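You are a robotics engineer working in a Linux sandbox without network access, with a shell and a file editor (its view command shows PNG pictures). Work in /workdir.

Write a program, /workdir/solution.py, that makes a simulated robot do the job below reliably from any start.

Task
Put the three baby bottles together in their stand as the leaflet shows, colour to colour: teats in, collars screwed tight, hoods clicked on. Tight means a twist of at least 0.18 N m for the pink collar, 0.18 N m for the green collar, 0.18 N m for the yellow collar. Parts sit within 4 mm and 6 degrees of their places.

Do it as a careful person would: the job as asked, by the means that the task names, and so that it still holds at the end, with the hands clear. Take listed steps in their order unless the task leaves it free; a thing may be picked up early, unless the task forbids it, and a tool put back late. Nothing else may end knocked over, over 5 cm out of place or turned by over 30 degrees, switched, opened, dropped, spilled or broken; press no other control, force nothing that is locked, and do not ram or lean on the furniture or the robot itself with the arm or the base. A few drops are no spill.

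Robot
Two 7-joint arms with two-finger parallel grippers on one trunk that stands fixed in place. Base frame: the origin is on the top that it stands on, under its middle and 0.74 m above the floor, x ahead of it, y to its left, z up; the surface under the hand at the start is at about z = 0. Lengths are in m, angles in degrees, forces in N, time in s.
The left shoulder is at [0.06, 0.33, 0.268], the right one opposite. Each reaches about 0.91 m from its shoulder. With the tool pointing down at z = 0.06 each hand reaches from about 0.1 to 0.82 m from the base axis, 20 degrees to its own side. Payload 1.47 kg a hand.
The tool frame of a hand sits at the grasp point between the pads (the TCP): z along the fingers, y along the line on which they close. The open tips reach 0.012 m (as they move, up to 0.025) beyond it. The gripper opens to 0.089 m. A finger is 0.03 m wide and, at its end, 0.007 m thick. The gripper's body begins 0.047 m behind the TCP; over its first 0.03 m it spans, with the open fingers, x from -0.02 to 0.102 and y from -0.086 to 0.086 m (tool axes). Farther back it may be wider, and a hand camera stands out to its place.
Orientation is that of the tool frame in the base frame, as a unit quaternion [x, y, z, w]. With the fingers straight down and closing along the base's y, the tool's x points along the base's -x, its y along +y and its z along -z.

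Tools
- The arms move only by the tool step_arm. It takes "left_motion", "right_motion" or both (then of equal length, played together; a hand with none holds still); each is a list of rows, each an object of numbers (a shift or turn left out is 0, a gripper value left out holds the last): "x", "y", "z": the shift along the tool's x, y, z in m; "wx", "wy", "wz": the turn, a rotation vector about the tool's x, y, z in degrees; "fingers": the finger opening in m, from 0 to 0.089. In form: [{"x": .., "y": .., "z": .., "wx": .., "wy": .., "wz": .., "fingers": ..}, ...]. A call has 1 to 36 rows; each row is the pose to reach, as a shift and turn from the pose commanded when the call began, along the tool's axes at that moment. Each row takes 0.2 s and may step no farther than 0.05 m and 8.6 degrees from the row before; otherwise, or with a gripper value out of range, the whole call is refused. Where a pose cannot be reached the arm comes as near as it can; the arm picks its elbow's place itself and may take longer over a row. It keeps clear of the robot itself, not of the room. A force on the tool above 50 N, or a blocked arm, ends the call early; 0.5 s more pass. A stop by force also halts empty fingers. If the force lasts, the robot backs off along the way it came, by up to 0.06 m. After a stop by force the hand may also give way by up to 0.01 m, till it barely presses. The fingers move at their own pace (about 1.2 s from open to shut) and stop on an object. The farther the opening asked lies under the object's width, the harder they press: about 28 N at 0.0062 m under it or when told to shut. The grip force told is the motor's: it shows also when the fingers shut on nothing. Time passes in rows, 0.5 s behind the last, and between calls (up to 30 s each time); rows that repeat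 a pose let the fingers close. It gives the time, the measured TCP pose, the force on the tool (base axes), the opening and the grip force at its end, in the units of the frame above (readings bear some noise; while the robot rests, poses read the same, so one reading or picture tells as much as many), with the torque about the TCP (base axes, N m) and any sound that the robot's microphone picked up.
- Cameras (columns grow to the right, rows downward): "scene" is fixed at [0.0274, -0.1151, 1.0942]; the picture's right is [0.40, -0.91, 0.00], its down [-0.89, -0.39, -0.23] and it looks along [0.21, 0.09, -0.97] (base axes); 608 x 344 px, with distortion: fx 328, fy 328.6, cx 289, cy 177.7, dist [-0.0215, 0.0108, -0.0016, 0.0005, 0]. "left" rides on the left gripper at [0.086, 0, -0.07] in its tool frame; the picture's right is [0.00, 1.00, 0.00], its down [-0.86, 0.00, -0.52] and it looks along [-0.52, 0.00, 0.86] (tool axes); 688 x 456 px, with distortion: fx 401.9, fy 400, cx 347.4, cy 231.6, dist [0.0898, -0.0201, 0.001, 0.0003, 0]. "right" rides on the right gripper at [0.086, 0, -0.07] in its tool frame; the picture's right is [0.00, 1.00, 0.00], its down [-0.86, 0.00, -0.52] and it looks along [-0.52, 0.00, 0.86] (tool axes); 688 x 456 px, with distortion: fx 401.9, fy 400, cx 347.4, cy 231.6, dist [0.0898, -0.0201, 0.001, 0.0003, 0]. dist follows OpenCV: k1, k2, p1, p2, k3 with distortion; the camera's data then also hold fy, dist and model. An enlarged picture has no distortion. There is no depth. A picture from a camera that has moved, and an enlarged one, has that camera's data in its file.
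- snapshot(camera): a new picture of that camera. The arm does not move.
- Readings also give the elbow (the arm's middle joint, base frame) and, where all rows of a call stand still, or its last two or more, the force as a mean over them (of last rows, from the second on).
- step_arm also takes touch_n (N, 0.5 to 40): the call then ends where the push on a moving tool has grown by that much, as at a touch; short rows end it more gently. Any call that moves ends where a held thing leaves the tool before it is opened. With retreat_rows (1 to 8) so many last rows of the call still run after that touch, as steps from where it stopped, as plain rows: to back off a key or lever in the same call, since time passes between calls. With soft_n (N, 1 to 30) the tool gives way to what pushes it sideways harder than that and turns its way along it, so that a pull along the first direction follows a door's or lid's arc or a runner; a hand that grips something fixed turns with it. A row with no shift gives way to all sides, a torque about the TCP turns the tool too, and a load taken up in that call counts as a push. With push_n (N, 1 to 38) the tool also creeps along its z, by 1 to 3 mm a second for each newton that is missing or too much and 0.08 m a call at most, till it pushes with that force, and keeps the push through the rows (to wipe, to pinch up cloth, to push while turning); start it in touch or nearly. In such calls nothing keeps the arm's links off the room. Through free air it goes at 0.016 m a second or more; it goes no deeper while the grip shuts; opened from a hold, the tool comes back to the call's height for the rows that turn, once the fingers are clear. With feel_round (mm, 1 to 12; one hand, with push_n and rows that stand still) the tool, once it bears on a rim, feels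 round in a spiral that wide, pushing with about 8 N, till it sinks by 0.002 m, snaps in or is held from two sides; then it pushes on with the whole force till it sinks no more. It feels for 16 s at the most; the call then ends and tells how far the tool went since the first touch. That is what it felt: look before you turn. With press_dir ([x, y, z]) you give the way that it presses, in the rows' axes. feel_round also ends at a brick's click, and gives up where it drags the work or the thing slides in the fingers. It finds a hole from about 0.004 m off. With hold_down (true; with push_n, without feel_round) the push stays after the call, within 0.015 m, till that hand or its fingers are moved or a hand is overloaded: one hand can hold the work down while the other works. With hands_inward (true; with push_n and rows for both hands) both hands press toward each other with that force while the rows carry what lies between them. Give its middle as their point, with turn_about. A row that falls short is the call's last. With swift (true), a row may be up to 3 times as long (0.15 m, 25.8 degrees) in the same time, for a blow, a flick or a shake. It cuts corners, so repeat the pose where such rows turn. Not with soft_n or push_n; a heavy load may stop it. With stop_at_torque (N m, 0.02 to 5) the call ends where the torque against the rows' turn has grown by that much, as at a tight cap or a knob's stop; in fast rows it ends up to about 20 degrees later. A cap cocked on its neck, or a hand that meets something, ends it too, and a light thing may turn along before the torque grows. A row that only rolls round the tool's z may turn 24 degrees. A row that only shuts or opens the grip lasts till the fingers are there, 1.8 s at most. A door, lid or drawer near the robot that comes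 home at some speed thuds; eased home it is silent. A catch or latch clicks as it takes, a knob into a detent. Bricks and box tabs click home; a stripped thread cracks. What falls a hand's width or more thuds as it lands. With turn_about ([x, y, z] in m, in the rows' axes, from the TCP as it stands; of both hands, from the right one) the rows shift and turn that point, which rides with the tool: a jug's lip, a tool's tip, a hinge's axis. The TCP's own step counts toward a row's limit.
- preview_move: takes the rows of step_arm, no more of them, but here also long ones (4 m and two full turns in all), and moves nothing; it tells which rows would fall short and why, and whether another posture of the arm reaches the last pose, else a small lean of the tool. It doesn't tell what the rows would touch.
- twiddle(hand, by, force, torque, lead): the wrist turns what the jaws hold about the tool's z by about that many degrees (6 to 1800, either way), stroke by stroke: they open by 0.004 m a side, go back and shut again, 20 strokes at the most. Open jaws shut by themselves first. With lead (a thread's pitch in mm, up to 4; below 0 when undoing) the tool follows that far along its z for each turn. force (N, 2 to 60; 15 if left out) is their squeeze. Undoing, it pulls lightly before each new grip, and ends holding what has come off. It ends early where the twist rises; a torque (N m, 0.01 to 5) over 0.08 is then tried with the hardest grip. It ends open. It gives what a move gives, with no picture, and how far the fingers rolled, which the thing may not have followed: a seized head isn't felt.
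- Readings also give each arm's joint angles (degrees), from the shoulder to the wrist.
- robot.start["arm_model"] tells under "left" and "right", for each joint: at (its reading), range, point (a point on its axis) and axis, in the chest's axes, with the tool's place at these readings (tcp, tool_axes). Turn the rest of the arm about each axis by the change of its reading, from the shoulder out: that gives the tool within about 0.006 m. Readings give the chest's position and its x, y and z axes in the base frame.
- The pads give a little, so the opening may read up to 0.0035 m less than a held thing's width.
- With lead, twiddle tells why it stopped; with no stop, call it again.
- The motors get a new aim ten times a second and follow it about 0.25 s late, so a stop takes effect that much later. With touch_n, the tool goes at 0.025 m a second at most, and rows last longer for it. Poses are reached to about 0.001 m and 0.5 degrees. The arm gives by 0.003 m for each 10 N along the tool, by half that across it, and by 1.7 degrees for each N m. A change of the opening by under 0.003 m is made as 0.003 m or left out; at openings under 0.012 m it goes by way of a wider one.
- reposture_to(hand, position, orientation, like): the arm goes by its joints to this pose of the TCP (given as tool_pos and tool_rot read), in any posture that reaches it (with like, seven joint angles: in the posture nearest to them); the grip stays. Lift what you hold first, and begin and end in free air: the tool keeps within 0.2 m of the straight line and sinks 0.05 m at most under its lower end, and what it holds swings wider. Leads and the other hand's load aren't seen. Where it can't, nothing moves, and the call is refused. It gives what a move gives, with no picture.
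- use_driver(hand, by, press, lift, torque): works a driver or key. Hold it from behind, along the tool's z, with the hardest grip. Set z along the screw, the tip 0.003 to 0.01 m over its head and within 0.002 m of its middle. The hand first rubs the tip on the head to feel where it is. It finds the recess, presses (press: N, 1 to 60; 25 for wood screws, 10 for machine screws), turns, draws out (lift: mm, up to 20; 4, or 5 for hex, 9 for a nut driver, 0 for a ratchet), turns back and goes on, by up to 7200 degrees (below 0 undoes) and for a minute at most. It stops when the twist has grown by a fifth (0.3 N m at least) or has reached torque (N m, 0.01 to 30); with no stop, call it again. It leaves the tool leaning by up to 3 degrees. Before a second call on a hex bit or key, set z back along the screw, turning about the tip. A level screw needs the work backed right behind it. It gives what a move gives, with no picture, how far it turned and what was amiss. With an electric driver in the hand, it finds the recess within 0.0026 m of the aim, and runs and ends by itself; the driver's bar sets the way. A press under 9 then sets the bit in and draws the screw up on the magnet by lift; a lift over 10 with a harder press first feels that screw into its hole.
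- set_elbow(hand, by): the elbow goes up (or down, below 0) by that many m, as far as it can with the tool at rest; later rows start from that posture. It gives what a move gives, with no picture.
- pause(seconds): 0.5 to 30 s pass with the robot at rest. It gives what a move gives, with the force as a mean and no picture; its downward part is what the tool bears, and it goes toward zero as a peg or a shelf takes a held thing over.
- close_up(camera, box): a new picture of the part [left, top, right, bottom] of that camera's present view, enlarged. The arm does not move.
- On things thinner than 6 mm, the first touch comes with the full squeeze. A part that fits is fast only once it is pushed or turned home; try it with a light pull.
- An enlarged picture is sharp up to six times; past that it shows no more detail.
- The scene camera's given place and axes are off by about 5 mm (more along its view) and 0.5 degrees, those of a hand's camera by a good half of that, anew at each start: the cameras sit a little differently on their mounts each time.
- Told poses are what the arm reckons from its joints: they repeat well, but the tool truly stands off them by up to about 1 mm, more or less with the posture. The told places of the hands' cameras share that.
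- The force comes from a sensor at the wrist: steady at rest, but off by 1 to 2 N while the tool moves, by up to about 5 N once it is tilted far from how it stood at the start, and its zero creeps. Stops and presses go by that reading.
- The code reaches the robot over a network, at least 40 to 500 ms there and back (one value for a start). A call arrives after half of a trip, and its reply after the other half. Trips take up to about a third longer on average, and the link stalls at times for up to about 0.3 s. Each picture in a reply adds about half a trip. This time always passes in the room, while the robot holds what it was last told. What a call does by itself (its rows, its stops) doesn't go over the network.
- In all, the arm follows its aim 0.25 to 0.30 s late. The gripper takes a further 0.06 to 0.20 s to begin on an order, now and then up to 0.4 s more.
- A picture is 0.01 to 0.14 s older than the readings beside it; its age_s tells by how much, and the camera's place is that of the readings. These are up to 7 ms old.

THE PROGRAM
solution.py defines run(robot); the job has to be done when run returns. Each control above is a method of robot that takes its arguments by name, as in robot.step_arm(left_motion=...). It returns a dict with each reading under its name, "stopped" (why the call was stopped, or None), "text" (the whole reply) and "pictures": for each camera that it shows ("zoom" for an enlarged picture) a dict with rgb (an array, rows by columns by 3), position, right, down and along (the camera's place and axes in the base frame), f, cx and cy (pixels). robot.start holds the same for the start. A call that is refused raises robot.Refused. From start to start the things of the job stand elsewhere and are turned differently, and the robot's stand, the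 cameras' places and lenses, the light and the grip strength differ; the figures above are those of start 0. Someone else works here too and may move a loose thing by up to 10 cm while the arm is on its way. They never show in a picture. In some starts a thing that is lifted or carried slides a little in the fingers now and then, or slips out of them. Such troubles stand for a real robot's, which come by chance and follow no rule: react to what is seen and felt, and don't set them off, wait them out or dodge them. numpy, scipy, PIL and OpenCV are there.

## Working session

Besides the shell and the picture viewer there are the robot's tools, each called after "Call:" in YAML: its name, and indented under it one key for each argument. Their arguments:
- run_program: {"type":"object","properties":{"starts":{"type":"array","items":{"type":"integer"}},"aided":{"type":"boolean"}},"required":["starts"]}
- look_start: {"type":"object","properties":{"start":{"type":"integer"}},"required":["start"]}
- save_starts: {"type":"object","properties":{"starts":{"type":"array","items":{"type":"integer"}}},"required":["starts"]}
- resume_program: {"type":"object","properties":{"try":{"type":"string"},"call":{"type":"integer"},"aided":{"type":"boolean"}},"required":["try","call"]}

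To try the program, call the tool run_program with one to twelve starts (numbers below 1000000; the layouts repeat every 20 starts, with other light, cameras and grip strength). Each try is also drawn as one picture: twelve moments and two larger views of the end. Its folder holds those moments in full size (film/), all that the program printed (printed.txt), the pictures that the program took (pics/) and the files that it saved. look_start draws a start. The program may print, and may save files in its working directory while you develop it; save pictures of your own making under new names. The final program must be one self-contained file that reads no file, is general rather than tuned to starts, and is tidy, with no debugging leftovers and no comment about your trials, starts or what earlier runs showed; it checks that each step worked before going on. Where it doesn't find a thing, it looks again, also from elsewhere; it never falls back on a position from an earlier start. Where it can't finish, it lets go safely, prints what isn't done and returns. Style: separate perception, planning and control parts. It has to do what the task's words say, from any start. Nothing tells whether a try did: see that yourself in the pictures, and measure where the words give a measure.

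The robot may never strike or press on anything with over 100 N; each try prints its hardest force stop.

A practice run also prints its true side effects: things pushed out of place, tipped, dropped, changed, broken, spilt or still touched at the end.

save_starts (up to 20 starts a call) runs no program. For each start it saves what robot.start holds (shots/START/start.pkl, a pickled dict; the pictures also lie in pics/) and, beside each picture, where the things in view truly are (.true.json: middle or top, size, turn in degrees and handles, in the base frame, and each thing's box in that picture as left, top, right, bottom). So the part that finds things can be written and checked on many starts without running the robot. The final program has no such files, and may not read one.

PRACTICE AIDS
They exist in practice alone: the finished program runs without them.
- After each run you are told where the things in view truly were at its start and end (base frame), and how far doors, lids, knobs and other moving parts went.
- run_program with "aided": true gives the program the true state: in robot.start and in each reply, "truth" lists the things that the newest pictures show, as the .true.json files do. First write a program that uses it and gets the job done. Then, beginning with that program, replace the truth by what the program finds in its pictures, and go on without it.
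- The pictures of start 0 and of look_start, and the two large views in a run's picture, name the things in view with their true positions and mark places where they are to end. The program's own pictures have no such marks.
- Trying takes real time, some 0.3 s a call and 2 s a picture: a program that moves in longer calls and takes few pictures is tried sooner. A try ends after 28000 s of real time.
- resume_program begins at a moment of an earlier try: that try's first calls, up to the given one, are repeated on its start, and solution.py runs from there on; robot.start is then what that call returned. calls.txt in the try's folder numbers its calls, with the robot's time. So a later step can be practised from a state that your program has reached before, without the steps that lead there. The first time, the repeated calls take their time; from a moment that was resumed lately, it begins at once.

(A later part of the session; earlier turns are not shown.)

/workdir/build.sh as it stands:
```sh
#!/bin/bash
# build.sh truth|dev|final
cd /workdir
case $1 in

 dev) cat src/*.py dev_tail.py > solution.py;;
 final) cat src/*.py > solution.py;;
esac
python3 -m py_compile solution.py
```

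```bash
cd /workdir && cat src/00_head.py src/20_kinematics.py; sed -n 80,200p src/30_world.py; cat src/35_solids.py
```

```text
"""Puts three baby bottles together in their stand: bottles, teats, collars, hoods.

Perception matches the outlines of the parts to the edges in the pictures of the hand cameras.
Planning chooses arms, grasps and routes that keep clear of what has been seen.
Control sets the parts in by feel, turns each collar to a measured twist and presses each hood till it clicks.
The job ties these together and looks over the table again whenever a step goes wrong.
"""

import collections
import contextlib
import copy
import functools
import itertools
import math
from dataclasses import dataclass, field

import cv2
import numpy as np
from scipy.optimize import linear_sum_assignment
from scipy.sparse.csgraph import dijkstra
from scipy.spatial.transform import Rotation


# ----------------------------------------------------------------------------
# Geometry and kinematics
# ----------------------------------------------------------------------------

UP = np.array([0.0, 0.0, 1.0])


def unit(v):
    return v / np.maximum(np.linalg.norm(v, axis=-1, keepdims=True), 1e-12)


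def wrap(degrees):
    return (degrees + 180.0) % 360.0 - 180.0


def heading(degrees):
    return np.array([math.cos(math.radians(degrees)), math.sin(math.radians(degrees)), 0.0])


def bearing(v):
    return math.degrees(math.atan2(v[1], v[0]))


def at_height(p, z):
    return np.array([p[0], p[1], z])


def flat_distance(a, b):
    return math.hypot(a[0] - b[0], a[1] - b[1])


def turns(axis, radians):
    """Rotation matrices about one axis, one for each angle."""
    k = np.array([[0, -axis[2], axis[1]], [axis[2], 0, -axis[0]], [-axis[1], axis[0], 0]])
    a = np.asarray(radians, float)[..., None, None]
    return np.eye(3) + np.sin(a) * k + (1 - np.cos(a)) * (k @ k)


def rotation(vector):
    return Rotation.from_rotvec(vector).as_matrix()


def rotation_vector(matrix):
    return Rotation.from_matrix(matrix).as_rotvec()


def frame_at(position, axes=np.eye(3)):
    frame = np.eye(4)
    frame[:3, :3], frame[:3, 3] = axes, position
    return frame


def axes_along(z):
    """Some right-handed axes whose third is `z`."""
    x = unit(np.cross((0.0, 1.0, 0.0) if abs(z[1]) < 0.9 else (1.0, 0.0, 0.0), z))
    return np.stack([x, np.cross(z, x), z], 1)


def tool_axes(yaw, tilt=0.0):
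    """Fingers down, camera looking toward `yaw`; `tilt` swings the fingers that way too."""
    return turns(UP, math.radians(yaw)) @ turns((0, 1, 0), math.radians(180.0 - tilt))


def yaw_of(axes):
    return bearing(axes[:, 1]) - 90.0


def tip_reach(opening):
    """How far the finger tips reach beyond the TCP; they move on an arc."""
    return math.sqrt(0.055 ** 2 - (opening / 2 - 0.009) ** 2) - 0.030


class Kinematics:
    """One arm: ball shoulder, elbow, and a wrist whose last axis is set off to one side."""

    def __init__(self, model, chest):
        self.low, self.high = np.array(model["range"], float).T
        self.points = np.array(model["point"], float) + chest
        self.axes = unit(np.array(model["axis"], float))
        self.tool = np.eye(4)
        self.tool[:3, :3] = Rotation.from_matrix(np.array(model["tool_axes"]).T).as_matrix()
        self.tool[:3, 3] = np.array(model["tcp"]) + chest
        straight = self.links(-np.array(model["at"]))[0]
        self.points = np.einsum("jab,jb->ja", straight[:7, :3, :3], self.points) + straight[:7, :3, 3]
        self.axes = np.einsum("jab,jb->ja", straight[:7, :3, :3], self.axes)
        self.tool = straight[7]
        self.shoulder, self.elbow, self.wrist = self.points[1], self.points[3], self.points[5]

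    def links(self, joints):
        """For each posture, the motions of the seven links from the straight arm, then the tool's frame."""
        angles = np.radians(np.atleast_2d(joints))
        frames = np.empty((len(angles), 8, 4, 4))
        frame, step = np.eye(4), np.tile(np.eye(4), (len(angles), 1, 1))
        for j in range(7):
            step[:, :3, :3] = turns(self.axes[j], angles[:, j])
            step[:, :3, 3] = self.points[j] - step[:, :3, :3] @ self.points[j]
            frame = frames[:, j] = frame @ step
        frames[:, 7] = frame @ self.tool
        return frames

    def pose(self, joints):
        frame = self.links(joints)[0, 7]
        return frame[:3, 3], frame[:3, :3]

    def solve(self, position, axes, step=3.0):
        """All postures for a tool pose; the last joint is sampled, starting where the arm lies in one plane."""
        in_plane = (bearing(position - self.shoulder) + 180.0 - yaw_of(axes)) * np.sign(self.axes[6, 2])
        q7 = np.radians(wrap(in_plane + np.arange(0.0, 360.0, step)))
        last = axes @ self.tool[:3, :3].T
        link6 = last @ turns(self.axes[6], -q7)
        wrist = position + last @ (self.points[6] - self.tool[:3, 3]) + link6 @ (self.wrist - self.points[6])
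        span = wrist - self.shoulder
        upper, fore = self.elbow - self.shoulder, self.wrist - self.elbow
        a, b = upper @ fore, upper @ np.cross(self.axes[3], fore)
        cosine = ((span ** 2).sum(1) - upper @ upper - fore @ fore) / 2 / math.hypot(a, b)
        q4 = math.atan2(b, a) + np.arccos(np.clip(cosine, -1, 1))
        bend = turns(self.axes[3], q4)
        line0, line = unit(upper + bend @ fore), unit(span)
        forearm0 = bend @ self.axes[4]
        along = (forearm0 * line0).sum(1, keepdims=True)
        across0 = forearm0 - along * line0
        axis6 = link6 @ self.axes[5]
        lean = (axis6 * line).sum(1, keepdims=True)
        e1 = unit(axis6 - lean * line)
        swivel = -along * lean / np.maximum(np.linalg.norm(across0, axis=1, keepdims=True)
                                            * np.sqrt(np.maximum(1 - lean ** 2, 0)), 1e-9)
        valid = (np.abs(cosine) < 1) & (np.abs(swivel[:, 0]) < 1)
        frame0 = np.stack([line0, unit(across0), np.cross(line0, unit(across0))], 2)
        signs = np.sign(self.axes[[0, 2, 4], 2])
        found = []
        for side in (1, -1):
            across = swivel * e1 + side * np.sqrt(np.maximum(1 - swivel ** 2, 0)) * np.cross(line, e1)
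            link3 = np.stack([line, across, np.cross(line, across)], 2) @ frame0.transpose(0, 2, 1)
            rest = (link3 @ bend).transpose(0, 2, 1) @ link6
            q5 = np.arctan2(-rest[:, 0, 1], rest[:, 1, 1]) * signs[2]
            q6 = np.arctan2(-rest[:, 2, 0], rest[:, 2, 2])
            for flip in (1, -1):
                q1 = np.arctan2(flip * link3[:, 1, 2], flip * link3[:, 0, 2]) * signs[0]
                q2 = flip * np.arccos(np.clip(link3[:, 2, 2], -1, 1))
                q3 = np.arctan2(flip * link3[:, 2, 1], -flip * link3[:, 2, 0]) * signs[1]
                found.append(np.degrees(np.stack([q1, q2, q3, q4, q5, q6, q7], 1))[valid])
        found = np.concatenate(found)
        return found[self.room(found) > 1.0]

    def room(self, joints):
        """Degrees left to the nearest joint limit."""
        return np.minimum(joints - self.low, self.high - joints).min(-1)

    def follow(self, joints, position, axes):
        """The posture for a nearby tool pose with the least joint motion, or None."""
        joints = np.array(joints, float)
        for _ in range(12):
            frames = self.links(joints)[0]
            tcp = frames[7, :3, 3]
            error = np.r_[position - tcp, 0.3 * rotation_vector(axes @ frames[7, :3, :3].T)]
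            if np.linalg.norm(error) < 3e-4:
                return joints if self.room(joints) > 0.5 else None
            joint_axes = np.einsum("jab,jb->ja", frames[:7, :3, :3], self.axes)
            points = np.einsum("jab,jb->ja", frames[:7, :3, :3], self.points) + frames[:7, :3, 3]
            jacobian = np.r_[np.cross(joint_axes, tcp - points).T, 0.3 * joint_axes.T]
            change = np.degrees(jacobian.T @ np.linalg.solve(jacobian @ jacobian.T + 1e-5 * np.eye(6), error))
            joints += change * min(1.0, 20.0 / np.abs(change).max())
        return None
    @property
    def tilt(self):
        return math.degrees(math.acos(np.clip(self.axis[2], -1.0, 1.0)))

    @property
    def upright(self):
        return self.tilt < 20.0

    @property
    def lowest(self):
        radii, heights = np.concatenate(self.shape.pieces).T
        return self.foot[2] + (heights * self.axis[2] - radii * math.hypot(*self.axis[:2])).min()

    def moved(self, frame):
        return Part(self.kind, self.colour, frame[:3, :3] @ self.foot + frame[:3, 3], frame[:3, :3] @ self.axis)

    def __str__(self):
        return "teat" if self.kind == "teat" else f"{self.colour} {self.kind}"


def resting(kind, tilt=0.0, yaw=0.0):
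    """A part that rests on the table with its middle over the origin."""
    part = Part(kind, "", np.zeros(3), math.sin(math.radians(tilt)) * heading(yaw) + math.cos(math.radians(tilt)) * UP)
    return part.moved(frame_at(at_height(-part.middle, -part.lowest)))


def motion(before, after):
    """The shift along the table and the turn on it that lead a part from one place to another."""
    turn = bearing(after.axis) - bearing(before.axis) if abs(before.axis[2]) < 0.9 else 0.0
    return frame_at(after.middle, turns(UP, math.radians(turn))) @ frame_at(-before.middle)


def overlap(a, b):
    """Whether two parts are too near each other for both to be on the table."""
    cores = [[part.middle + k * part.axis * max(part.shape.height / 2 - part.shape.radius, 0.0) for k in (-1, 0, 1)]
             for part in (a, b)]
    return min(flat_distance(p, q) for p, q in itertools.product(*cores)) < 0.75 * (a.shape.radius + b.shape.radius)


@dataclass
class World:
    """What is known of the table."""
    cups: dict = field(default_factory=dict)
    stacks: dict = field(default_factory=lambda: {colour: [] for colour in COLOURS})
    loose: list = field(default_factory=list)
    leaflet: np.ndarray = None    # a frame in the middle of its front foot, x pointing behind it
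    early: tuple = ()             # the bottles that have to be screwed tight before their neighbours are set in

    def parts(self):
        return [*self.cups.values(), *itertools.chain(*self.stacks.values()), *self.loose]

    @contextlib.contextmanager
    def supposing(self, gone, added=()):
        loose = self.loose
        self.loose = [part for part in loose if part not in gone] + list(added)
        try:
            yield
        finally:
            self.loose = loose

    def steps_left(self):
        """What is still to do, in the leaflet's order but for the early bottles."""
        steps = []
        for (level, kind), colour in itertools.product(enumerate(ORDER), COLOURS):
            stack = self.stacks[colour]
            if len(stack) <= level:
                steps.append(Step("fit", kind, colour))
            if kind in ("collar", "hood") and not (len(stack) > level and stack[level].fast):
                steps.append(Step("fasten", kind, colour))
        ahead = [step for colour in self.early for step in steps if step.colour == colour and step.kind != "hood"]
        return ahead + [step for step in steps if step not in ahead]

    def unseen(self, kind):
        """The colours of the parts of that kind whose place is not known."""
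        colours = ["beige"] * 3 if kind == "teat" else list(COLOURS)
        for part in self.parts():
            if part.kind == kind:
                colours.remove(part.colour)
        return colours

    def stand(self):
        """A frame in the middle of the stand, x along its row of cups."""
        feet = np.array([cup.foot for cup in self.cups.values()])
        row = max((a - b for a in feet for b in feet), key=np.linalg.norm)
        return frame_at(feet.mean(0), turns(UP, math.radians(bearing(row))))

    def seat(self, kind, colour):
        """Where the foot of that part belongs."""
        below = self.stacks[colour][-1] if self.stacks[colour] else self.cups[colour]
        return at_height(below.foot, SHAPES[kind].seat)


# ----------------------------------------------------------------------------
# Solids that stand for the robot and the things
# ----------------------------------------------------------------------------


@dataclass
class Solid:
    """A box, or a cylinder about its z, with edges rounded off by `skin`."""
    frame: np.ndarray
    half: tuple
    skin: float = 0.0
    cylinder: bool = False

    @staticmethod
    def box(x, y, z):
        low, high = np.array([x, y, z]).T
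        return Solid(frame_at((low + high) / 2), np.abs(high - low) / 2)

    @staticmethod
    def rod(a, b, radius):
        a, b = np.array(a, float), np.array(b, float)
        return Solid(frame_at((a + b) / 2, axes_along(unit(b - a))), (0, 0, np.linalg.norm(b - a) / 2), radius)

    @staticmethod
    def around(part):
        solids = []
        for piece in part.shape.pieces:
            radii, heights = np.array(piece).T
            middle = part.foot + part.axis * (heights.max() + heights.min()) / 2
            half = (radii.max(), radii.max(), np.ptp(heights) / 2)
            solids.append(Solid(frame_at(middle, axes_along(part.axis)), half, cylinder=True))
        return solids

    def moved(self, frame, margin=0.0):
        return Solid(frame @ self.frame, self.half, self.skin + margin, self.cylinder)

    def distance(self, points):
        local = np.abs((points - self.frame[:3, 3]) @ self.frame[:3, :3])
        if self.cylinder:
            local[..., 0], local[..., 1] = np.hypot(local[..., 0], local[..., 1]), 0.0
        outside = local - self.half
        return np.linalg.norm(np.maximum(outside, 0), axis=-1) + np.minimum(outside.max(-1), 0) - self.skin

    def balls(self):
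        """Rows of (x, y, z, radius) that stand for this solid when it moves."""
        if self.cylinder:
            r, _, h = self.half
            points = np.array([r * heading(a) + z * UP for a in range(0, 360, 30) for z in (-h, 0, h)])
        else:
            spacing = max(0.016, self.skin / 2)
            grid = [np.linspace(-h, h, math.ceil(2 * h / spacing) + 1) for h in self.half]
            points = np.array(list(itertools.product(*grid)))
            points = points[(np.abs(points) >= np.array(self.half) - 1e-9).sum(1) >= 2]
        return np.c_[points @ self.frame[:3, :3].T + self.frame[:3, 3], np.full(len(points), self.skin)]


def hand_solids(opening):
    """Fingers, gripper, camera and last link, in the tool frame."""
    tip, pad = tip_reach(opening), opening / 2
    solids = [Solid.box((-0.020, 0.020), (-0.052, 0.052), (-0.077, -0.047)),
              Solid.box((-0.038, 0.038), (-0.050, 0.050), (-0.150, -0.077)),
              Solid.box((-0.058, -0.038), (-0.020, 0.020), (-0.117, -0.080)),
              Solid.box((0.075, 0.105), (-0.013, 0.013), (-0.098, -0.064)),
              Solid.rod((0.085, 0, -0.088), (0.033, 0, -0.122), 0.008),
              Solid.rod((0, -0.01, -0.170), (0, 0.02, -0.170), 0.038),
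              Solid.rod((0, 0, -0.170), (0, 0, -0.255), 0.043)]
    for s in (1, -1):
        solids += [Solid.box((-0.015, 0.015), (s * pad, s * (pad + 0.007)), (tip - 0.012, tip)),
                   Solid.box((-0.015, 0.015), (s * pad, s * (pad + 0.013)), (tip - 0.070, tip - 0.012)),
                   Solid.box((-0.012, 0.012), (s * 0.05, s * (0.054 + 0.38 * opening)), (-0.090, -0.047))]
    return solids


@functools.lru_cache(maxsize=None)
def hand_balls(opening):
    return np.concatenate([solid.balls() for solid in hand_solids(opening)])


@functools.lru_cache(maxsize=None)
def link_solids(arm):
    """Pairs of (link, solid on the straight arm) from the shoulder to the wrist."""
    y = np.array([0.0, 1.0, 0.0])
    return [(0, Solid.rod(arm.shoulder - 0.05 * y, arm.shoulder + 0.05 * y, 0.055)),
            (2, Solid.rod(arm.shoulder + 0.05 * UP, arm.points[2], 0.070)),
            (3, Solid.rod(arm.elbow - 0.055 * y, arm.elbow + 0.055 * y, 0.055)),
            (3, Solid.rod(at_height(arm.wrist, arm.elbow[2] + 0.05), arm.wrist - 0.08 * UP, 0.062)),
            (4, Solid.rod(arm.wrist - 0.045 * y, arm.wrist + 0.045 * y, 0.048)),
            (5, Solid.rod(arm.wrist, at_height(arm.points[6], arm.wrist[2]), 0.046))]
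```

```bash
cd /workdir && cat src/50_planning.py
```

```text
# ----------------------------------------------------------------------------
# Planning
# ----------------------------------------------------------------------------

HOVER = 0.09
CRUISE = 0.135
TIGHT_MARGIN = 0.003
EASY_MARGIN = 0.015
ROOMY_MARGIN = 0.035
SELF_MARGIN = 0.012
ARM_MARGIN = 0.02
HOLDER_OPENING = 0.068
RAKE = 0.05
AROUND = range(0, 360, 10)


def carry(balls, frames):
    """The balls as moved by each of the frames."""
    points = np.einsum("nab,pb->npa", frames[:, :3, :3], balls[:, :3]) + frames[:, None, :3, 3]
    return np.concatenate([points, np.broadcast_to(balls[:, 3:], (*points.shape[:2], 1))], 2)


def points_on(part):
    return np.concatenate([solid.balls()[:, :3] for solid in Solid.around(part)])


def clearance(balls, solids):
    """For each set of balls, the least gap to the solids; gaps over 6 cm are not told apart."""
    gaps = np.minimum((balls[..., 2] - balls[..., 3]).min(1) + EASY_MARGIN, 0.06)
    reach = balls[..., 3].max() + 0.06
    low, high = balls[..., :3].min((0, 1)) - reach, balls[..., :3].max((0, 1)) + reach
    for solid in solids:
        extent = np.abs(solid.frame[:3, :3]) @ solid.half + solid.skin
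        if np.all(solid.frame[:3, 3] + extent > low) and np.all(solid.frame[:3, 3] - extent < high):
            gaps = np.minimum(gaps, (solid.distance(balls[..., :3]) - balls[..., 3]).min(1))
    return gaps


@dataclass
class Visit:
    """A tool pose that an arm reaches by coming straight down from the posture `above`."""
    side: str
    pose: np.ndarray
    above: np.ndarray
    joints: np.ndarray
    cost: float
    then: "Visit" = None    # for a grasp, where the part is to be set down


class Planner:
    """Chooses arms, tool poses, postures and routes that keep clear of all that is known."""

    def __init__(self, start, world):
        self.world = world
        chest = np.array(start["chest position"])
        self.arms = {side: Kinematics(start["arm_model"][side], chest) for side in SIDES}
        self.link_balls = {side: [(link, solid.balls()) for link, solid in link_solids(arm) if link >= 3]
                           for side, arm in self.arms.items()}
        self.shunned = []    # visits that went wrong
        self.homes = {side: self.upright_posture(side, 30.0, 0.30, 0.38) for side in SIDES}

    @functools.lru_cache(maxsize=None)
    def upright_posture(self, side, outward, radius, height, tilt=0.0):
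        """A plain posture, given by the hand's place around the arm's own base."""
        azimuth = outward if side == "left" else -outward
        position = at_height(self.arms[side].shoulder + radius * heading(azimuth), height)
        return self.postures(side, frame_at(position, tool_axes(azimuth + 180.0, tilt)))[0][0]

    def turns_over_stand(self, side, height):
        """Three postures that look down at the stand, the hand turned differently in each."""
        way = self.world.stand()[:3, 3] - at_height(self.arms[side].shoulder, 0.0)
        outward = bearing(way) * (1 if side == "left" else -1)
        joints = self.upright_posture(side, outward, float(np.clip(np.linalg.norm(way), 0.27, 0.55)), height)
        return [np.r_[joints[:6], roll] for roll in (-115.0, 0.0, 115.0)]

    def postures(self, side, pose):
        """The postures for a tool pose and how strained each is, the easiest first."""
        arm = self.arms[side]
        found = arm.solve(pose[:3, 3], pose[:3, :3], 2.0)
        found = found[plain(found)]
        near_limit = np.maximum(14.0 - np.minimum(found - arm.low, arm.high - found), 0.0) / 10.0
        strain = (np.abs(found[:, 2]) / 90 + np.abs(found[:, 4]) / 180 + (found[:, 6] / 250) ** 2
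                  + (found[:, 0] / 130) ** 4 + (near_limit ** 2).sum(1))
        order = np.argsort(strain)
        return found[order], strain[order]

    def arm_solids(self, side, joints, opening):
        frames = self.arms[side].links(joints)[0]
        return ([solid.moved(frames[link], ARM_MARGIN) for link, solid in link_solids(self.arms[side])]
                + [solid.moved(frames[7]) for solid in hand_solids(opening)])

    def obstacles(self, side, other_joints=None, other_opening=0.089, without=()):
        """All that this arm must keep clear of; the other arm is at home unless told."""
        other = opposite(side)
        solids = self.arm_solids(other, self.homes[other] if other_joints is None else other_joints, other_opening)
        solids += [Solid.rod((0, 0, 0), (0, 0, 0.07), 0.055), Solid.box((-0.1, 0.07), (-0.03, 0.03), (0.0, 0.13)),
                   Solid.rod((0, 0, 0.1), (-0.1, 0, 1.0), 0.045)]
        for arm, margin in ((self.arms[side], SELF_MARGIN), (self.arms[other], 0.06)):
            solids += [Solid.rod(at_height(arm.shoulder, 0.0), arm.shoulder, 0.052 + margin),
                       Solid(frame_at(at_height(arm.shoulder, 0.0)), (0.064, 0.064, 0.014), cylinder=True)]
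        parts = self.world.parts()
        for part in parts:
            if part not in without:
                solids += Solid.around(part)
        if self.world.cups:
            solids.append(Solid(self.world.stand(), PLATE * (0.5, 0.5, 1.0)))
        if self.world.leaflet is not None:
            width, depth, height = LEAFLET
            slope = frame_at((0, 0, 0), turns((0, 1, 0), math.atan2(depth, height)))
            board = Solid.box((-0.005, 0.1), (-width / 2 - 0.01, width / 2 + 0.01), (0, math.hypot(depth, height)))
            solids.append(board.moved(self.world.leaflet @ slope))
        for s in (1, -1):
            wall = max([0.48] + [s * part.foot[1] for part in parts]) + 0.17
            solids.append(Solid.box((-1, 2), (s * wall, s * 2.0), (0, 2)))
        return solids

    @staticmethod
    def tool_balls(opening, held):
        balls = hand_balls(round(opening, 3))
        return np.concatenate([balls] + [solid.balls() for solid in Solid.around(held)]) if held else balls

    def gaps(self, side, joints, opening, held, solids):
        frames = self.arms[side].links(joints)
        hand = self.tool_balls(opening, held)
        links = np.concatenate([carry(balls, frames[:, link]) for link, balls in self.link_balls[side]], 1)
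        gaps = np.minimum(clearance(carry(hand, frames[:, 7]), solids), clearance(links, solids))
        for link, solid in link_solids(self.arms[side])[:2]:
            near = carry(hand, np.linalg.inv(frames[:, link]) @ frames[:, 7])
            gaps = np.minimum(gaps, (solid.distance(near[..., :3]) - near[..., 3]).min(1) - SELF_MARGIN)
        return gaps

    @staticmethod
    def crowding(gap):
        return (np.maximum(0.025 - gap, 0.0) / 0.015) ** 2

    def visit(self, side, poses, costs, opening, solids, rise=HOVER):
        """The best of these tool poses that the arm reaches from above, or None."""
        arm, poses = self.arms[side], np.array(poses)
        heights = np.linspace(0.0, rise, 4)
        balls = self.tool_balls(opening, None)
        gaps = np.min([clearance(carry(balls, frame_at(h * UP) @ poses), solids) for h in heights[:3]], 0)
        costs = np.array(costs) + self.crowding(gaps)
        for failed in self.shunned:
            if failed.side == side and flat_distance(failed.pose[:3, 3], poses[0, :3, 3]) < 0.03:
                costs += 2.0 + 3.0 * (np.abs(poses[:, :3, :3] - failed.pose[:3, :3]).max((1, 2)) < 0.5)
        best = None
        for k in np.argsort(costs):
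            if gaps[k] < TIGHT_MARGIN or (best and costs[k] >= best.cost):
                continue
            found, strain = self.postures(side, poses[k])
            for joints, effort in list(zip(found, strain))[:16:3]:
                if best and costs[k] + effort >= best.cost:
                    break
                path = [joints]
                for h in heights[1:]:
                    if path[-1] is not None:
                        path.append(arm.follow(path[-1], poses[k][:3, 3] + h * UP, poses[k][:3, :3]))
                if path[-1] is None or not plain(np.array(path)).all():
                    continue
                gap = self.gaps(side, np.array(path), opening, None, solids).min()
                cost = costs[k] + effort + self.crowding(gap) - self.crowding(gaps[k])
                if gap >= TIGHT_MARGIN and (not best or cost < best.cost):
                    best = Visit(side, poses[k], path[-1], joints, cost)
        return best

    def grasp(self, side, part, tilt):
        """How to take an upright part, the fingers leaning by `tilt`."""
        shape = part.shape
        pad = np.array([0.009 * np.sign(tilt), 0.0, tip_reach(shape.width)])
        touched = part.foot + (shape.grip + 0.006 * abs(math.sin(math.radians(tilt)))) * UP
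        poses = [frame_at(touched - axes @ pad, axes) for axes in (tool_axes(y, tilt) for y in AROUND)]
        return self.visit(side, poses, np.zeros(len(poses)), jaws_for(part), self.obstacles(side, without=[part]))

    def placing(self, side, held, foot, without=()):
        """How to stand the held part (given in the tool frame) with its foot there."""
        poses = [upright_pose(held, foot, yaw) for yaw in AROUND]
        return self.visit(side, poses, np.zeros(len(poses)), jaws_for(held), self.obstacles(side, without=without))

    def transfer(self, part, foot, without=()):
        """The best grasp from which the same arm can stand the part with its foot there, or None."""
        best, least = None, math.inf
        for tilt, side in itertools.product((0, -12, 12, -24, 24, -36, 36, -48), SIDES):
            cost = abs(tilt) / 8.0
            grasp = self.grasp(side, part, tilt) if cost < least else None
            if grasp and cost + grasp.cost < least:
                grasp.then = self.placing(side, part.moved(np.linalg.inv(grasp.pose)), foot, [part, *without])
                if grasp.then and cost + grasp.cost + grasp.then.cost < least:
                    best, least = grasp, cost + grasp.cost + grasp.then.cost
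        return best

    def clearing(self, part):
        """A grasp with which to stand an upright part on a roomier spot, or None."""
        return first(self.transfer(part, spot) for spot in self.free_spots(part)[:6])

    def setting_down(self, side, held, spot, tilt, yaws=AROUND, without=()):
        """How to put the held part on that spot of the table with the tool tilted so, or None."""
        poses = [table_pose(held, spot, tool_axes(yaw, tilt)) for yaw in yaws]
        return self.visit(side, poses, np.zeros(len(poses)), jaws_for(held), self.obstacles(side, without=without))

    def unloading(self, side, held, pose):
        """How to be rid of the held part on a roomy spot nearby, upright if the hand can do that."""
        spots = self.free_spots(held.moved(pose))
        return first(self.setting_down(side, held, spot, tilt) for tilt in (upright_tilt(held), 0.0) for spot in spots)

    def fallen_grasp(self, side, part, tilt, yaws):
        """How to take a part that has fallen over, with the pads on both sides of its axis."""
        shape, poses, costs = part.shape, [], []
        pad = np.array([0.003 * np.sign(tilt), 0.0, tip_reach(shape.width) - 0.010])
        for (rank, waist), yaw in itertools.product(enumerate(shape.waists), yaws):
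            axes = tool_axes(yaw, tilt)
            poses.append(off_table(frame_at(part.foot + waist * part.axis - axes @ pad, axes), shape.width))
            costs.append(1.5 * rank)
        return self.visit(side, poses, costs, jaws_for(part), self.obstacles(side, without=[part]))

    def turning_up(self, part):
        """The best grasp on a fallen part from which the hand can set it down nearer to upright, or None."""
        lies, lean = min(part.shape.falls, key=lambda fall: abs(fall[0] - part.tilt))
        spots = self.free_spots(part)[:6]
        best, least = None, math.inf
        for tilt, side in itertools.product((30, 40, 20, 10, -60, -50), SIDES):
            yaws = AROUND if lies == 180 else [bearing(part.axis) + 180.0 * (tilt > 0)]
            after = tilt - np.sign(tilt) * (part.tilt - lean)
            grasp = self.fallen_grasp(side, part, tilt, yaws) if -85 < after < 45 else None
            if grasp and grasp.cost < least:
                held = part.moved(np.linalg.inv(grasp.pose))
                grasp.then = first(self.setting_down(side, held, spot, after, without=[part]) for spot in spots)
                drop = held.moved(grasp.then.pose).lowest if grasp.then else math.inf
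                if drop < part.shape.drop and grasp.cost + grasp.then.cost + drop / 0.003 < least:
                    best, least = grasp, grasp.cost + grasp.then.cost + drop / 0.003
        return best

    def laying_ready(self, part):
        """A grasp with which to lay a fallen part where it can be turned up, or None."""
        yaws = AROUND if part.tilt > 160.0 else bearing(part.axis) + np.array([0.0, 180.0])
        grasps = [(self.fallen_grasp(side, part, tilt, yaws), tilt)
                  for tilt, side in itertools.product((0, -20, 20, -40, 40, -60), SIDES)]
        grasps = sorted((pair for pair in grasps if pair[0]), key=lambda pair: pair[0].cost + abs(pair[1]) / 40.0)
        for spot, (grasp, tilt), yaw in itertools.product(self.free_spots(part)[:6], grasps[:2], range(0, 360, 45)):
            held = part.moved(np.linalg.inv(grasp.pose))
            grasp.then = self.setting_down(grasp.side, held, spot, tilt, [yaw], [part])
            if grasp.then:
                laid = held.moved(grasp.then.pose)
                with self.world.supposing(gone=[part], added=[laid]):
                    later = self.turning_up(laid)
                if later and later.cost + grasp.then.cost < 6.0:
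                    return grasp
        return None

    def righting(self, part):
        return self.turning_up(part) or self.laying_ready(part)

    def raking(self, part):
        """How to set the shut fingers on a hemmed-in part, and the drag that brings it into the open."""
        solids = {side: self.obstacles(side, without=[part]) for side in SIDES}
        drags = np.array([RAKE * heading(yaw) for yaw in AROUND])
        swept = np.linspace(0.25, 1.0, 4)[:, None, None, None] * drags[:, None] + points_on(part)
        drag = drags[np.min([solid.distance(swept).min(2) for solid in solids["left"]], 0).sum(0).argmax()]
        top = at_height(part.middle, 2 * part.middle[2] - part.lowest)
        poses, costs = [], []
        for tilt, yaw in itertools.product((0, -20, 20, -40, 40, -55), AROUND):
            axes = tool_axes(yaw, tilt)
            poses.append(frame_at(top - axes @ (0.015 * np.sign(tilt), 0.0, tip_reach(0.0)), axes))
            costs.append(abs(tilt) / 40.0)
        visits = [self.visit(side, poses, costs, 0.0, around + [solid.moved(frame_at(-drag)) for solid in around])
                  for side, around in solids.items()]
        return cheapest(visits), drag

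    def pressing(self, colour):
        """How to bring the tips of the shut fingers onto the top of that stack, or None."""
        stack = self.world.stacks[colour]
        top = stack[-1].foot + (stack[-1].shape.height + tip_reach(0.0)) * UP
        poses = [frame_at(top, tool_axes(yaw)) for yaw in AROUND]
        visits = [self.visit(side, poses, np.zeros(len(poses)), HOLDER_OPENING, self.obstacles(side, without=stack))
                  for side in SIDES]
        return cheapest(visits)

    def screwing(self, colour):
        """One hand around the bottle and one on its collar: both visits and the stroke, or None."""
        stack = self.world.stacks[colour]
        axis = at_height(stack[0].foot, 0.0)
        options = []
        for side in SIDES:
            solids = self.obstacles(side, without=stack)
            for slope, sector in itertools.product((10, 16, 22), range(0, 360, 30)):
                turned = [tool_axes(yaw, slope - 90.0) for yaw in range(sector, sector + 30, 10)]
                poses = [frame_at(axis + 0.077 * UP - 0.011 * axes[:, 2], axes) for axes in turned]
                holder = self.visit(side, poses, [slope / 20.0] * len(poses), HOLDER_OPENING, solids, rise=0.11)
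                if holder:
                    options.append(holder)
        best, least = None, math.inf
        for holder in sorted(options, key=lambda option: option.cost):
            if holder.cost >= least:
                break
            turner, stroke = self.turning(holder, stack)
            if turner and holder.cost + turner.cost + 60.0 / stroke < least:
                best, least = (holder, turner, stroke), holder.cost + turner.cost + 60.0 / stroke
        return best

    def turning(self, holder, stack):
        """Where the free hand begins its strokes on the collar and how many degrees they span."""
        side, collar = opposite(holder.side), stack[-1]
        opening = collar.shape.width + 0.010
        solids = self.obstacles(side, holder.joints, SHAPES["bottle"].width, without=stack)
        position = at_height(collar.foot, SCREWED_DOWN + collar.shape.grip + tip_reach(collar.shape.width))
        best = (None, 0)
        for lead in (50, 40, 30, 20, 10):
            yaw = yaw_of(holder.pose[:3, :3]) + lead
            visit = self.visit(side, [frame_at(position, tool_axes(yaw))], [0.0], opening, solids)
            joints, stroke = visit and visit.joints, 0
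            while visit and stroke < lead + 50:
                joints = self.arms[side].follow(joints, position, tool_axes(yaw - stroke - 10))
                if (joints is None or self.arms[side].room(joints) < 3.0
                        or self.gaps(side, joints, opening, None, solids)[0] < TIGHT_MARGIN):
                    break
                stroke += 10
            if stroke >= max(20, best[1] + 1):
                best = (visit, stroke)
        return best

    def can_screw(self, colour, present):
        """Whether both hands get at that bottle on a bare table while the bottles `present` are in the stand."""
        sketch = copy.copy(self)
        sketch.world = World(cups=self.world.cups, leaflet=self.world.leaflet)
        for other, kind in itertools.product(present, ORDER[:3]):
            sketch.world.stacks[other].append(Part(kind, other, sketch.world.seat(kind, other)))
        return sketch.screwing(colour) is not None

    def early_bottles(self):
        """The fewest bottles to screw tight ahead of the others so that both hands get at every one."""
        can_screw = functools.cache(self.can_screw)
        for count in range(len(COLOURS)):
            for early in itertools.permutations(COLOURS, count):
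                present = {colour: early[:k + 1] for k, colour in enumerate(early)}
                if all(can_screw(colour, present.get(colour, COLOURS)) for colour in COLOURS):
                    return early
        return ()

    def in_the_way(self, thing, plan):
        """A loose part near the thing that can be cleared away and keeps `plan` from succeeding, or None."""
        def distance(part):
            return flat_distance(part.middle, thing.middle)

        near = sorted((part for part in self.world.loose
                       if part is not thing and part.upright and distance(part) < 0.25), key=distance)
        for gone in [[part] for part in near] + [near[:k] for k in range(2, len(near) + 1)]:
            with self.world.supposing(gone):
                helps = plan()
            part = first(part for part in gone if self.clearing(part)) if helps else None
            if part:
                return part
        return None

    def free_spots(self, part):
        """Roomy places on the table, among the other things but away from the stand, the nearest first."""
        feet = np.array([other.foot for other in self.world.parts()] + [part.foot])
        low, high = np.minimum(feet.min(0), (0.25, -0.3, 0)), np.maximum(feet.max(0), (0.45, 0.3, 0))
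        spots = np.array([(x, y, 0.0) for x in np.arange(max(low[0], 0.15), high[0], 0.025)
                          for y in np.arange(low[1], high[1], 0.025)])
        solids = self.obstacles("left", without=[part])
        room = np.min([solid.distance(spots + 0.02 * UP) for solid in solids], 0)
        from_cups = np.min([np.linalg.norm(spots - cup.foot, axis=1) for cup in self.world.cups.values()], 0)
        cost = (np.linalg.norm(spots - at_height(part.middle, 0.0), axis=1)
                + 5.0 * np.maximum(0.09 - room, 0.0) + 3.0 * np.maximum(0.22 - from_cups, 0.0))
        return [spots[k] for k in np.argsort(cost) if room[k] > 0.05][:40:3]

    def raised(self, side, joints, rise):
        position, axes = self.arms[side].pose(joints)
        for h in np.linspace(0.0, rise, 4)[1:]:
            if joints is not None:
                joints = self.arms[side].follow(joints, position + h * UP, axes)
        return joints

    def swivel(self, side, joints, goal):
        """Postures that lead toward the goal in small steps while the tool stays where it is."""
        arm, steps = self.arms[side], []
        position, axes = arm.pose(joints)
        while np.abs(goal - joints).max() > 10.0 and len(steps) < 12:
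            nearer = arm.follow(joints + (goal - joints) * min(1.0, 15.0 / np.abs(goal - joints).max()), position, axes)
            if nearer is None or np.linalg.norm(goal - nearer) > np.linalg.norm(goal - joints) - 3.0:
                break
            joints = nearer
            steps.append(joints)
        return steps

    def route(self, side, start, goal, opening, held, solids):
        """Postures to pass through, each joined to the next by plain joint motion, or None."""
        def gaps(joints):
            return self.gaps(side, joints, opening, held, solids)

        arm, chance = self.arms[side], np.random.default_rng(0)
        lifted = [self.raised(side, joints, rise) for joints in (start, goal) for rise in (0.05, 0.11, 0.18)]
        nodes = np.array([start, goal] + [joints for joints in lifted if joints is not None]
                         + [self.upright_posture(side, outward, radius, 0.42)
                            for outward in (-45, 0, 45) for radius in (0.28, 0.42)])
        roomy = np.r_[np.minimum(gaps(nodes[:2]) - 0.002, ROOMY_MARGIN), np.full(200, ROOMY_MARGIN)]
        tolls = {}

        def toll(a, b):
            steps = np.linspace(nodes[a], nodes[b], 2 + int(np.abs(nodes[a] - nodes[b]).max() / 3.0))
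            gap, wanted = gaps(steps).min(), min(roomy[a], roomy[b])
            if gap < min(wanted, TIGHT_MARGIN):
                return math.inf
            tool = arm.links(steps)[:, 7]
            lowest = carry(self.tool_balls(opening, held), tool)[1:, :, 2].min(1)
            skimmed = np.linalg.norm(np.diff(tool[:, :2, 3], axis=0), axis=1) @ np.maximum(CRUISE - lowest, 0.0)
            return 8000.0 * max(wanted - gap, 0.0) + 20000.0 * skimmed

        for spread in (15.0, 25.0, 40.0, 60.0):
            path = shortest_path(nodes, toll, tolls)
            if path:
                return list(nodes[path[1:]])
            picks = chance.integers(len(nodes), size=(2, 200))
            extra = (nodes[picks[0]] + chance.random((200, 1)) * (nodes[picks[1]] - nodes[picks[0]])
                     + chance.normal(0.0, spread, (200, 7)))
            extra = extra[(arm.room(extra) > 5.0) & plain(extra)]
            nodes = np.r_[nodes, extra[gaps(extra) > EASY_MARGIN][:25]]
        return None


def plain(joints):
    """Whether neither the upper arm nor the forearm is twisted far round."""
    return (np.abs(joints[:, 2]) < 55.0) & (np.abs(joints[:, 4]) < 115.0)


def shortest_path(nodes, toll, tolls):
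    """From the first posture to the second; a leg's toll is worked out only when the leg is tried."""
    costs = np.abs(nodes[:, None] - nodes).max(2) + 15.0
    while True:
        total = costs.copy()
        for (a, b), extra in tolls.items():
            total[a, b] = total[b, a] = costs[a, b] + extra
        before, path = dijkstra(total, indices=0, return_predecessors=True)[1], [1]
        while path[0] > 0:
            path.insert(0, int(before[path[0]]))
        if path[0] < 0:
            return None
        untried = [leg for leg in map(tuple, np.sort([path[:-1], path[1:]], 0).T) if leg not in tolls]
        if not untried:
            return path
        tolls.update((leg, toll(*leg)) for leg in untried)


def first(options):
    return next(filter(None, options), None)


def cheapest(visits):
    return min(filter(None, visits), key=lambda visit: visit.cost, default=None)


def opposite(side):
    return "right" if side == "left" else "left"


def jaws_for(part):
    """The opening with which the fingers come to a part and leave it."""
    return round(2 * part.shape.radius + 0.014, 3)


def off_table(pose, opening):
    """The pose, raised as far as it takes to keep the hand off the table."""
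    balls = hand_balls(round(opening, 3))
    heights = balls[:, :3] @ pose[2, :3] + pose[2, 3] - balls[:, 3]
    return frame_at(max(0.0, (np.where(balls[:, 2] > -0.04, 0.002, 0.008) - heights).max()) * UP) @ pose


def table_pose(held, spot, axes):
    """The pose with these axes that brings the held part down on that spot, or as near as the hand gets."""
    part = held.moved(frame_at(np.zeros(3), axes))
    return off_table(frame_at(at_height(spot - part.middle, -part.lowest), axes), held.shape.width)


def upright_tilt(held):
    return math.degrees(math.atan2(-held.axis[0], -held.axis[2]))


def upright_pose(held, foot, yaw):
    """The tool pose that stands the held part upright with its foot there."""
    axes = tool_axes(yaw, upright_tilt(held))
    axes = rotation(np.cross(axes @ held.axis, UP)) @ axes
    return frame_at(foot - axes @ held.foot, axes)
```

```bash
cd /workdir && ./build.sh final && awk 'length>120' solution.py | wc -l && grep -n "open(\|pickle\|DEV\|truth" solution.py | head; python3 -m pyflakes solution.py 2>/dev/null | head; cp solution.py tmp/solution_048.py
```

```text
0
```

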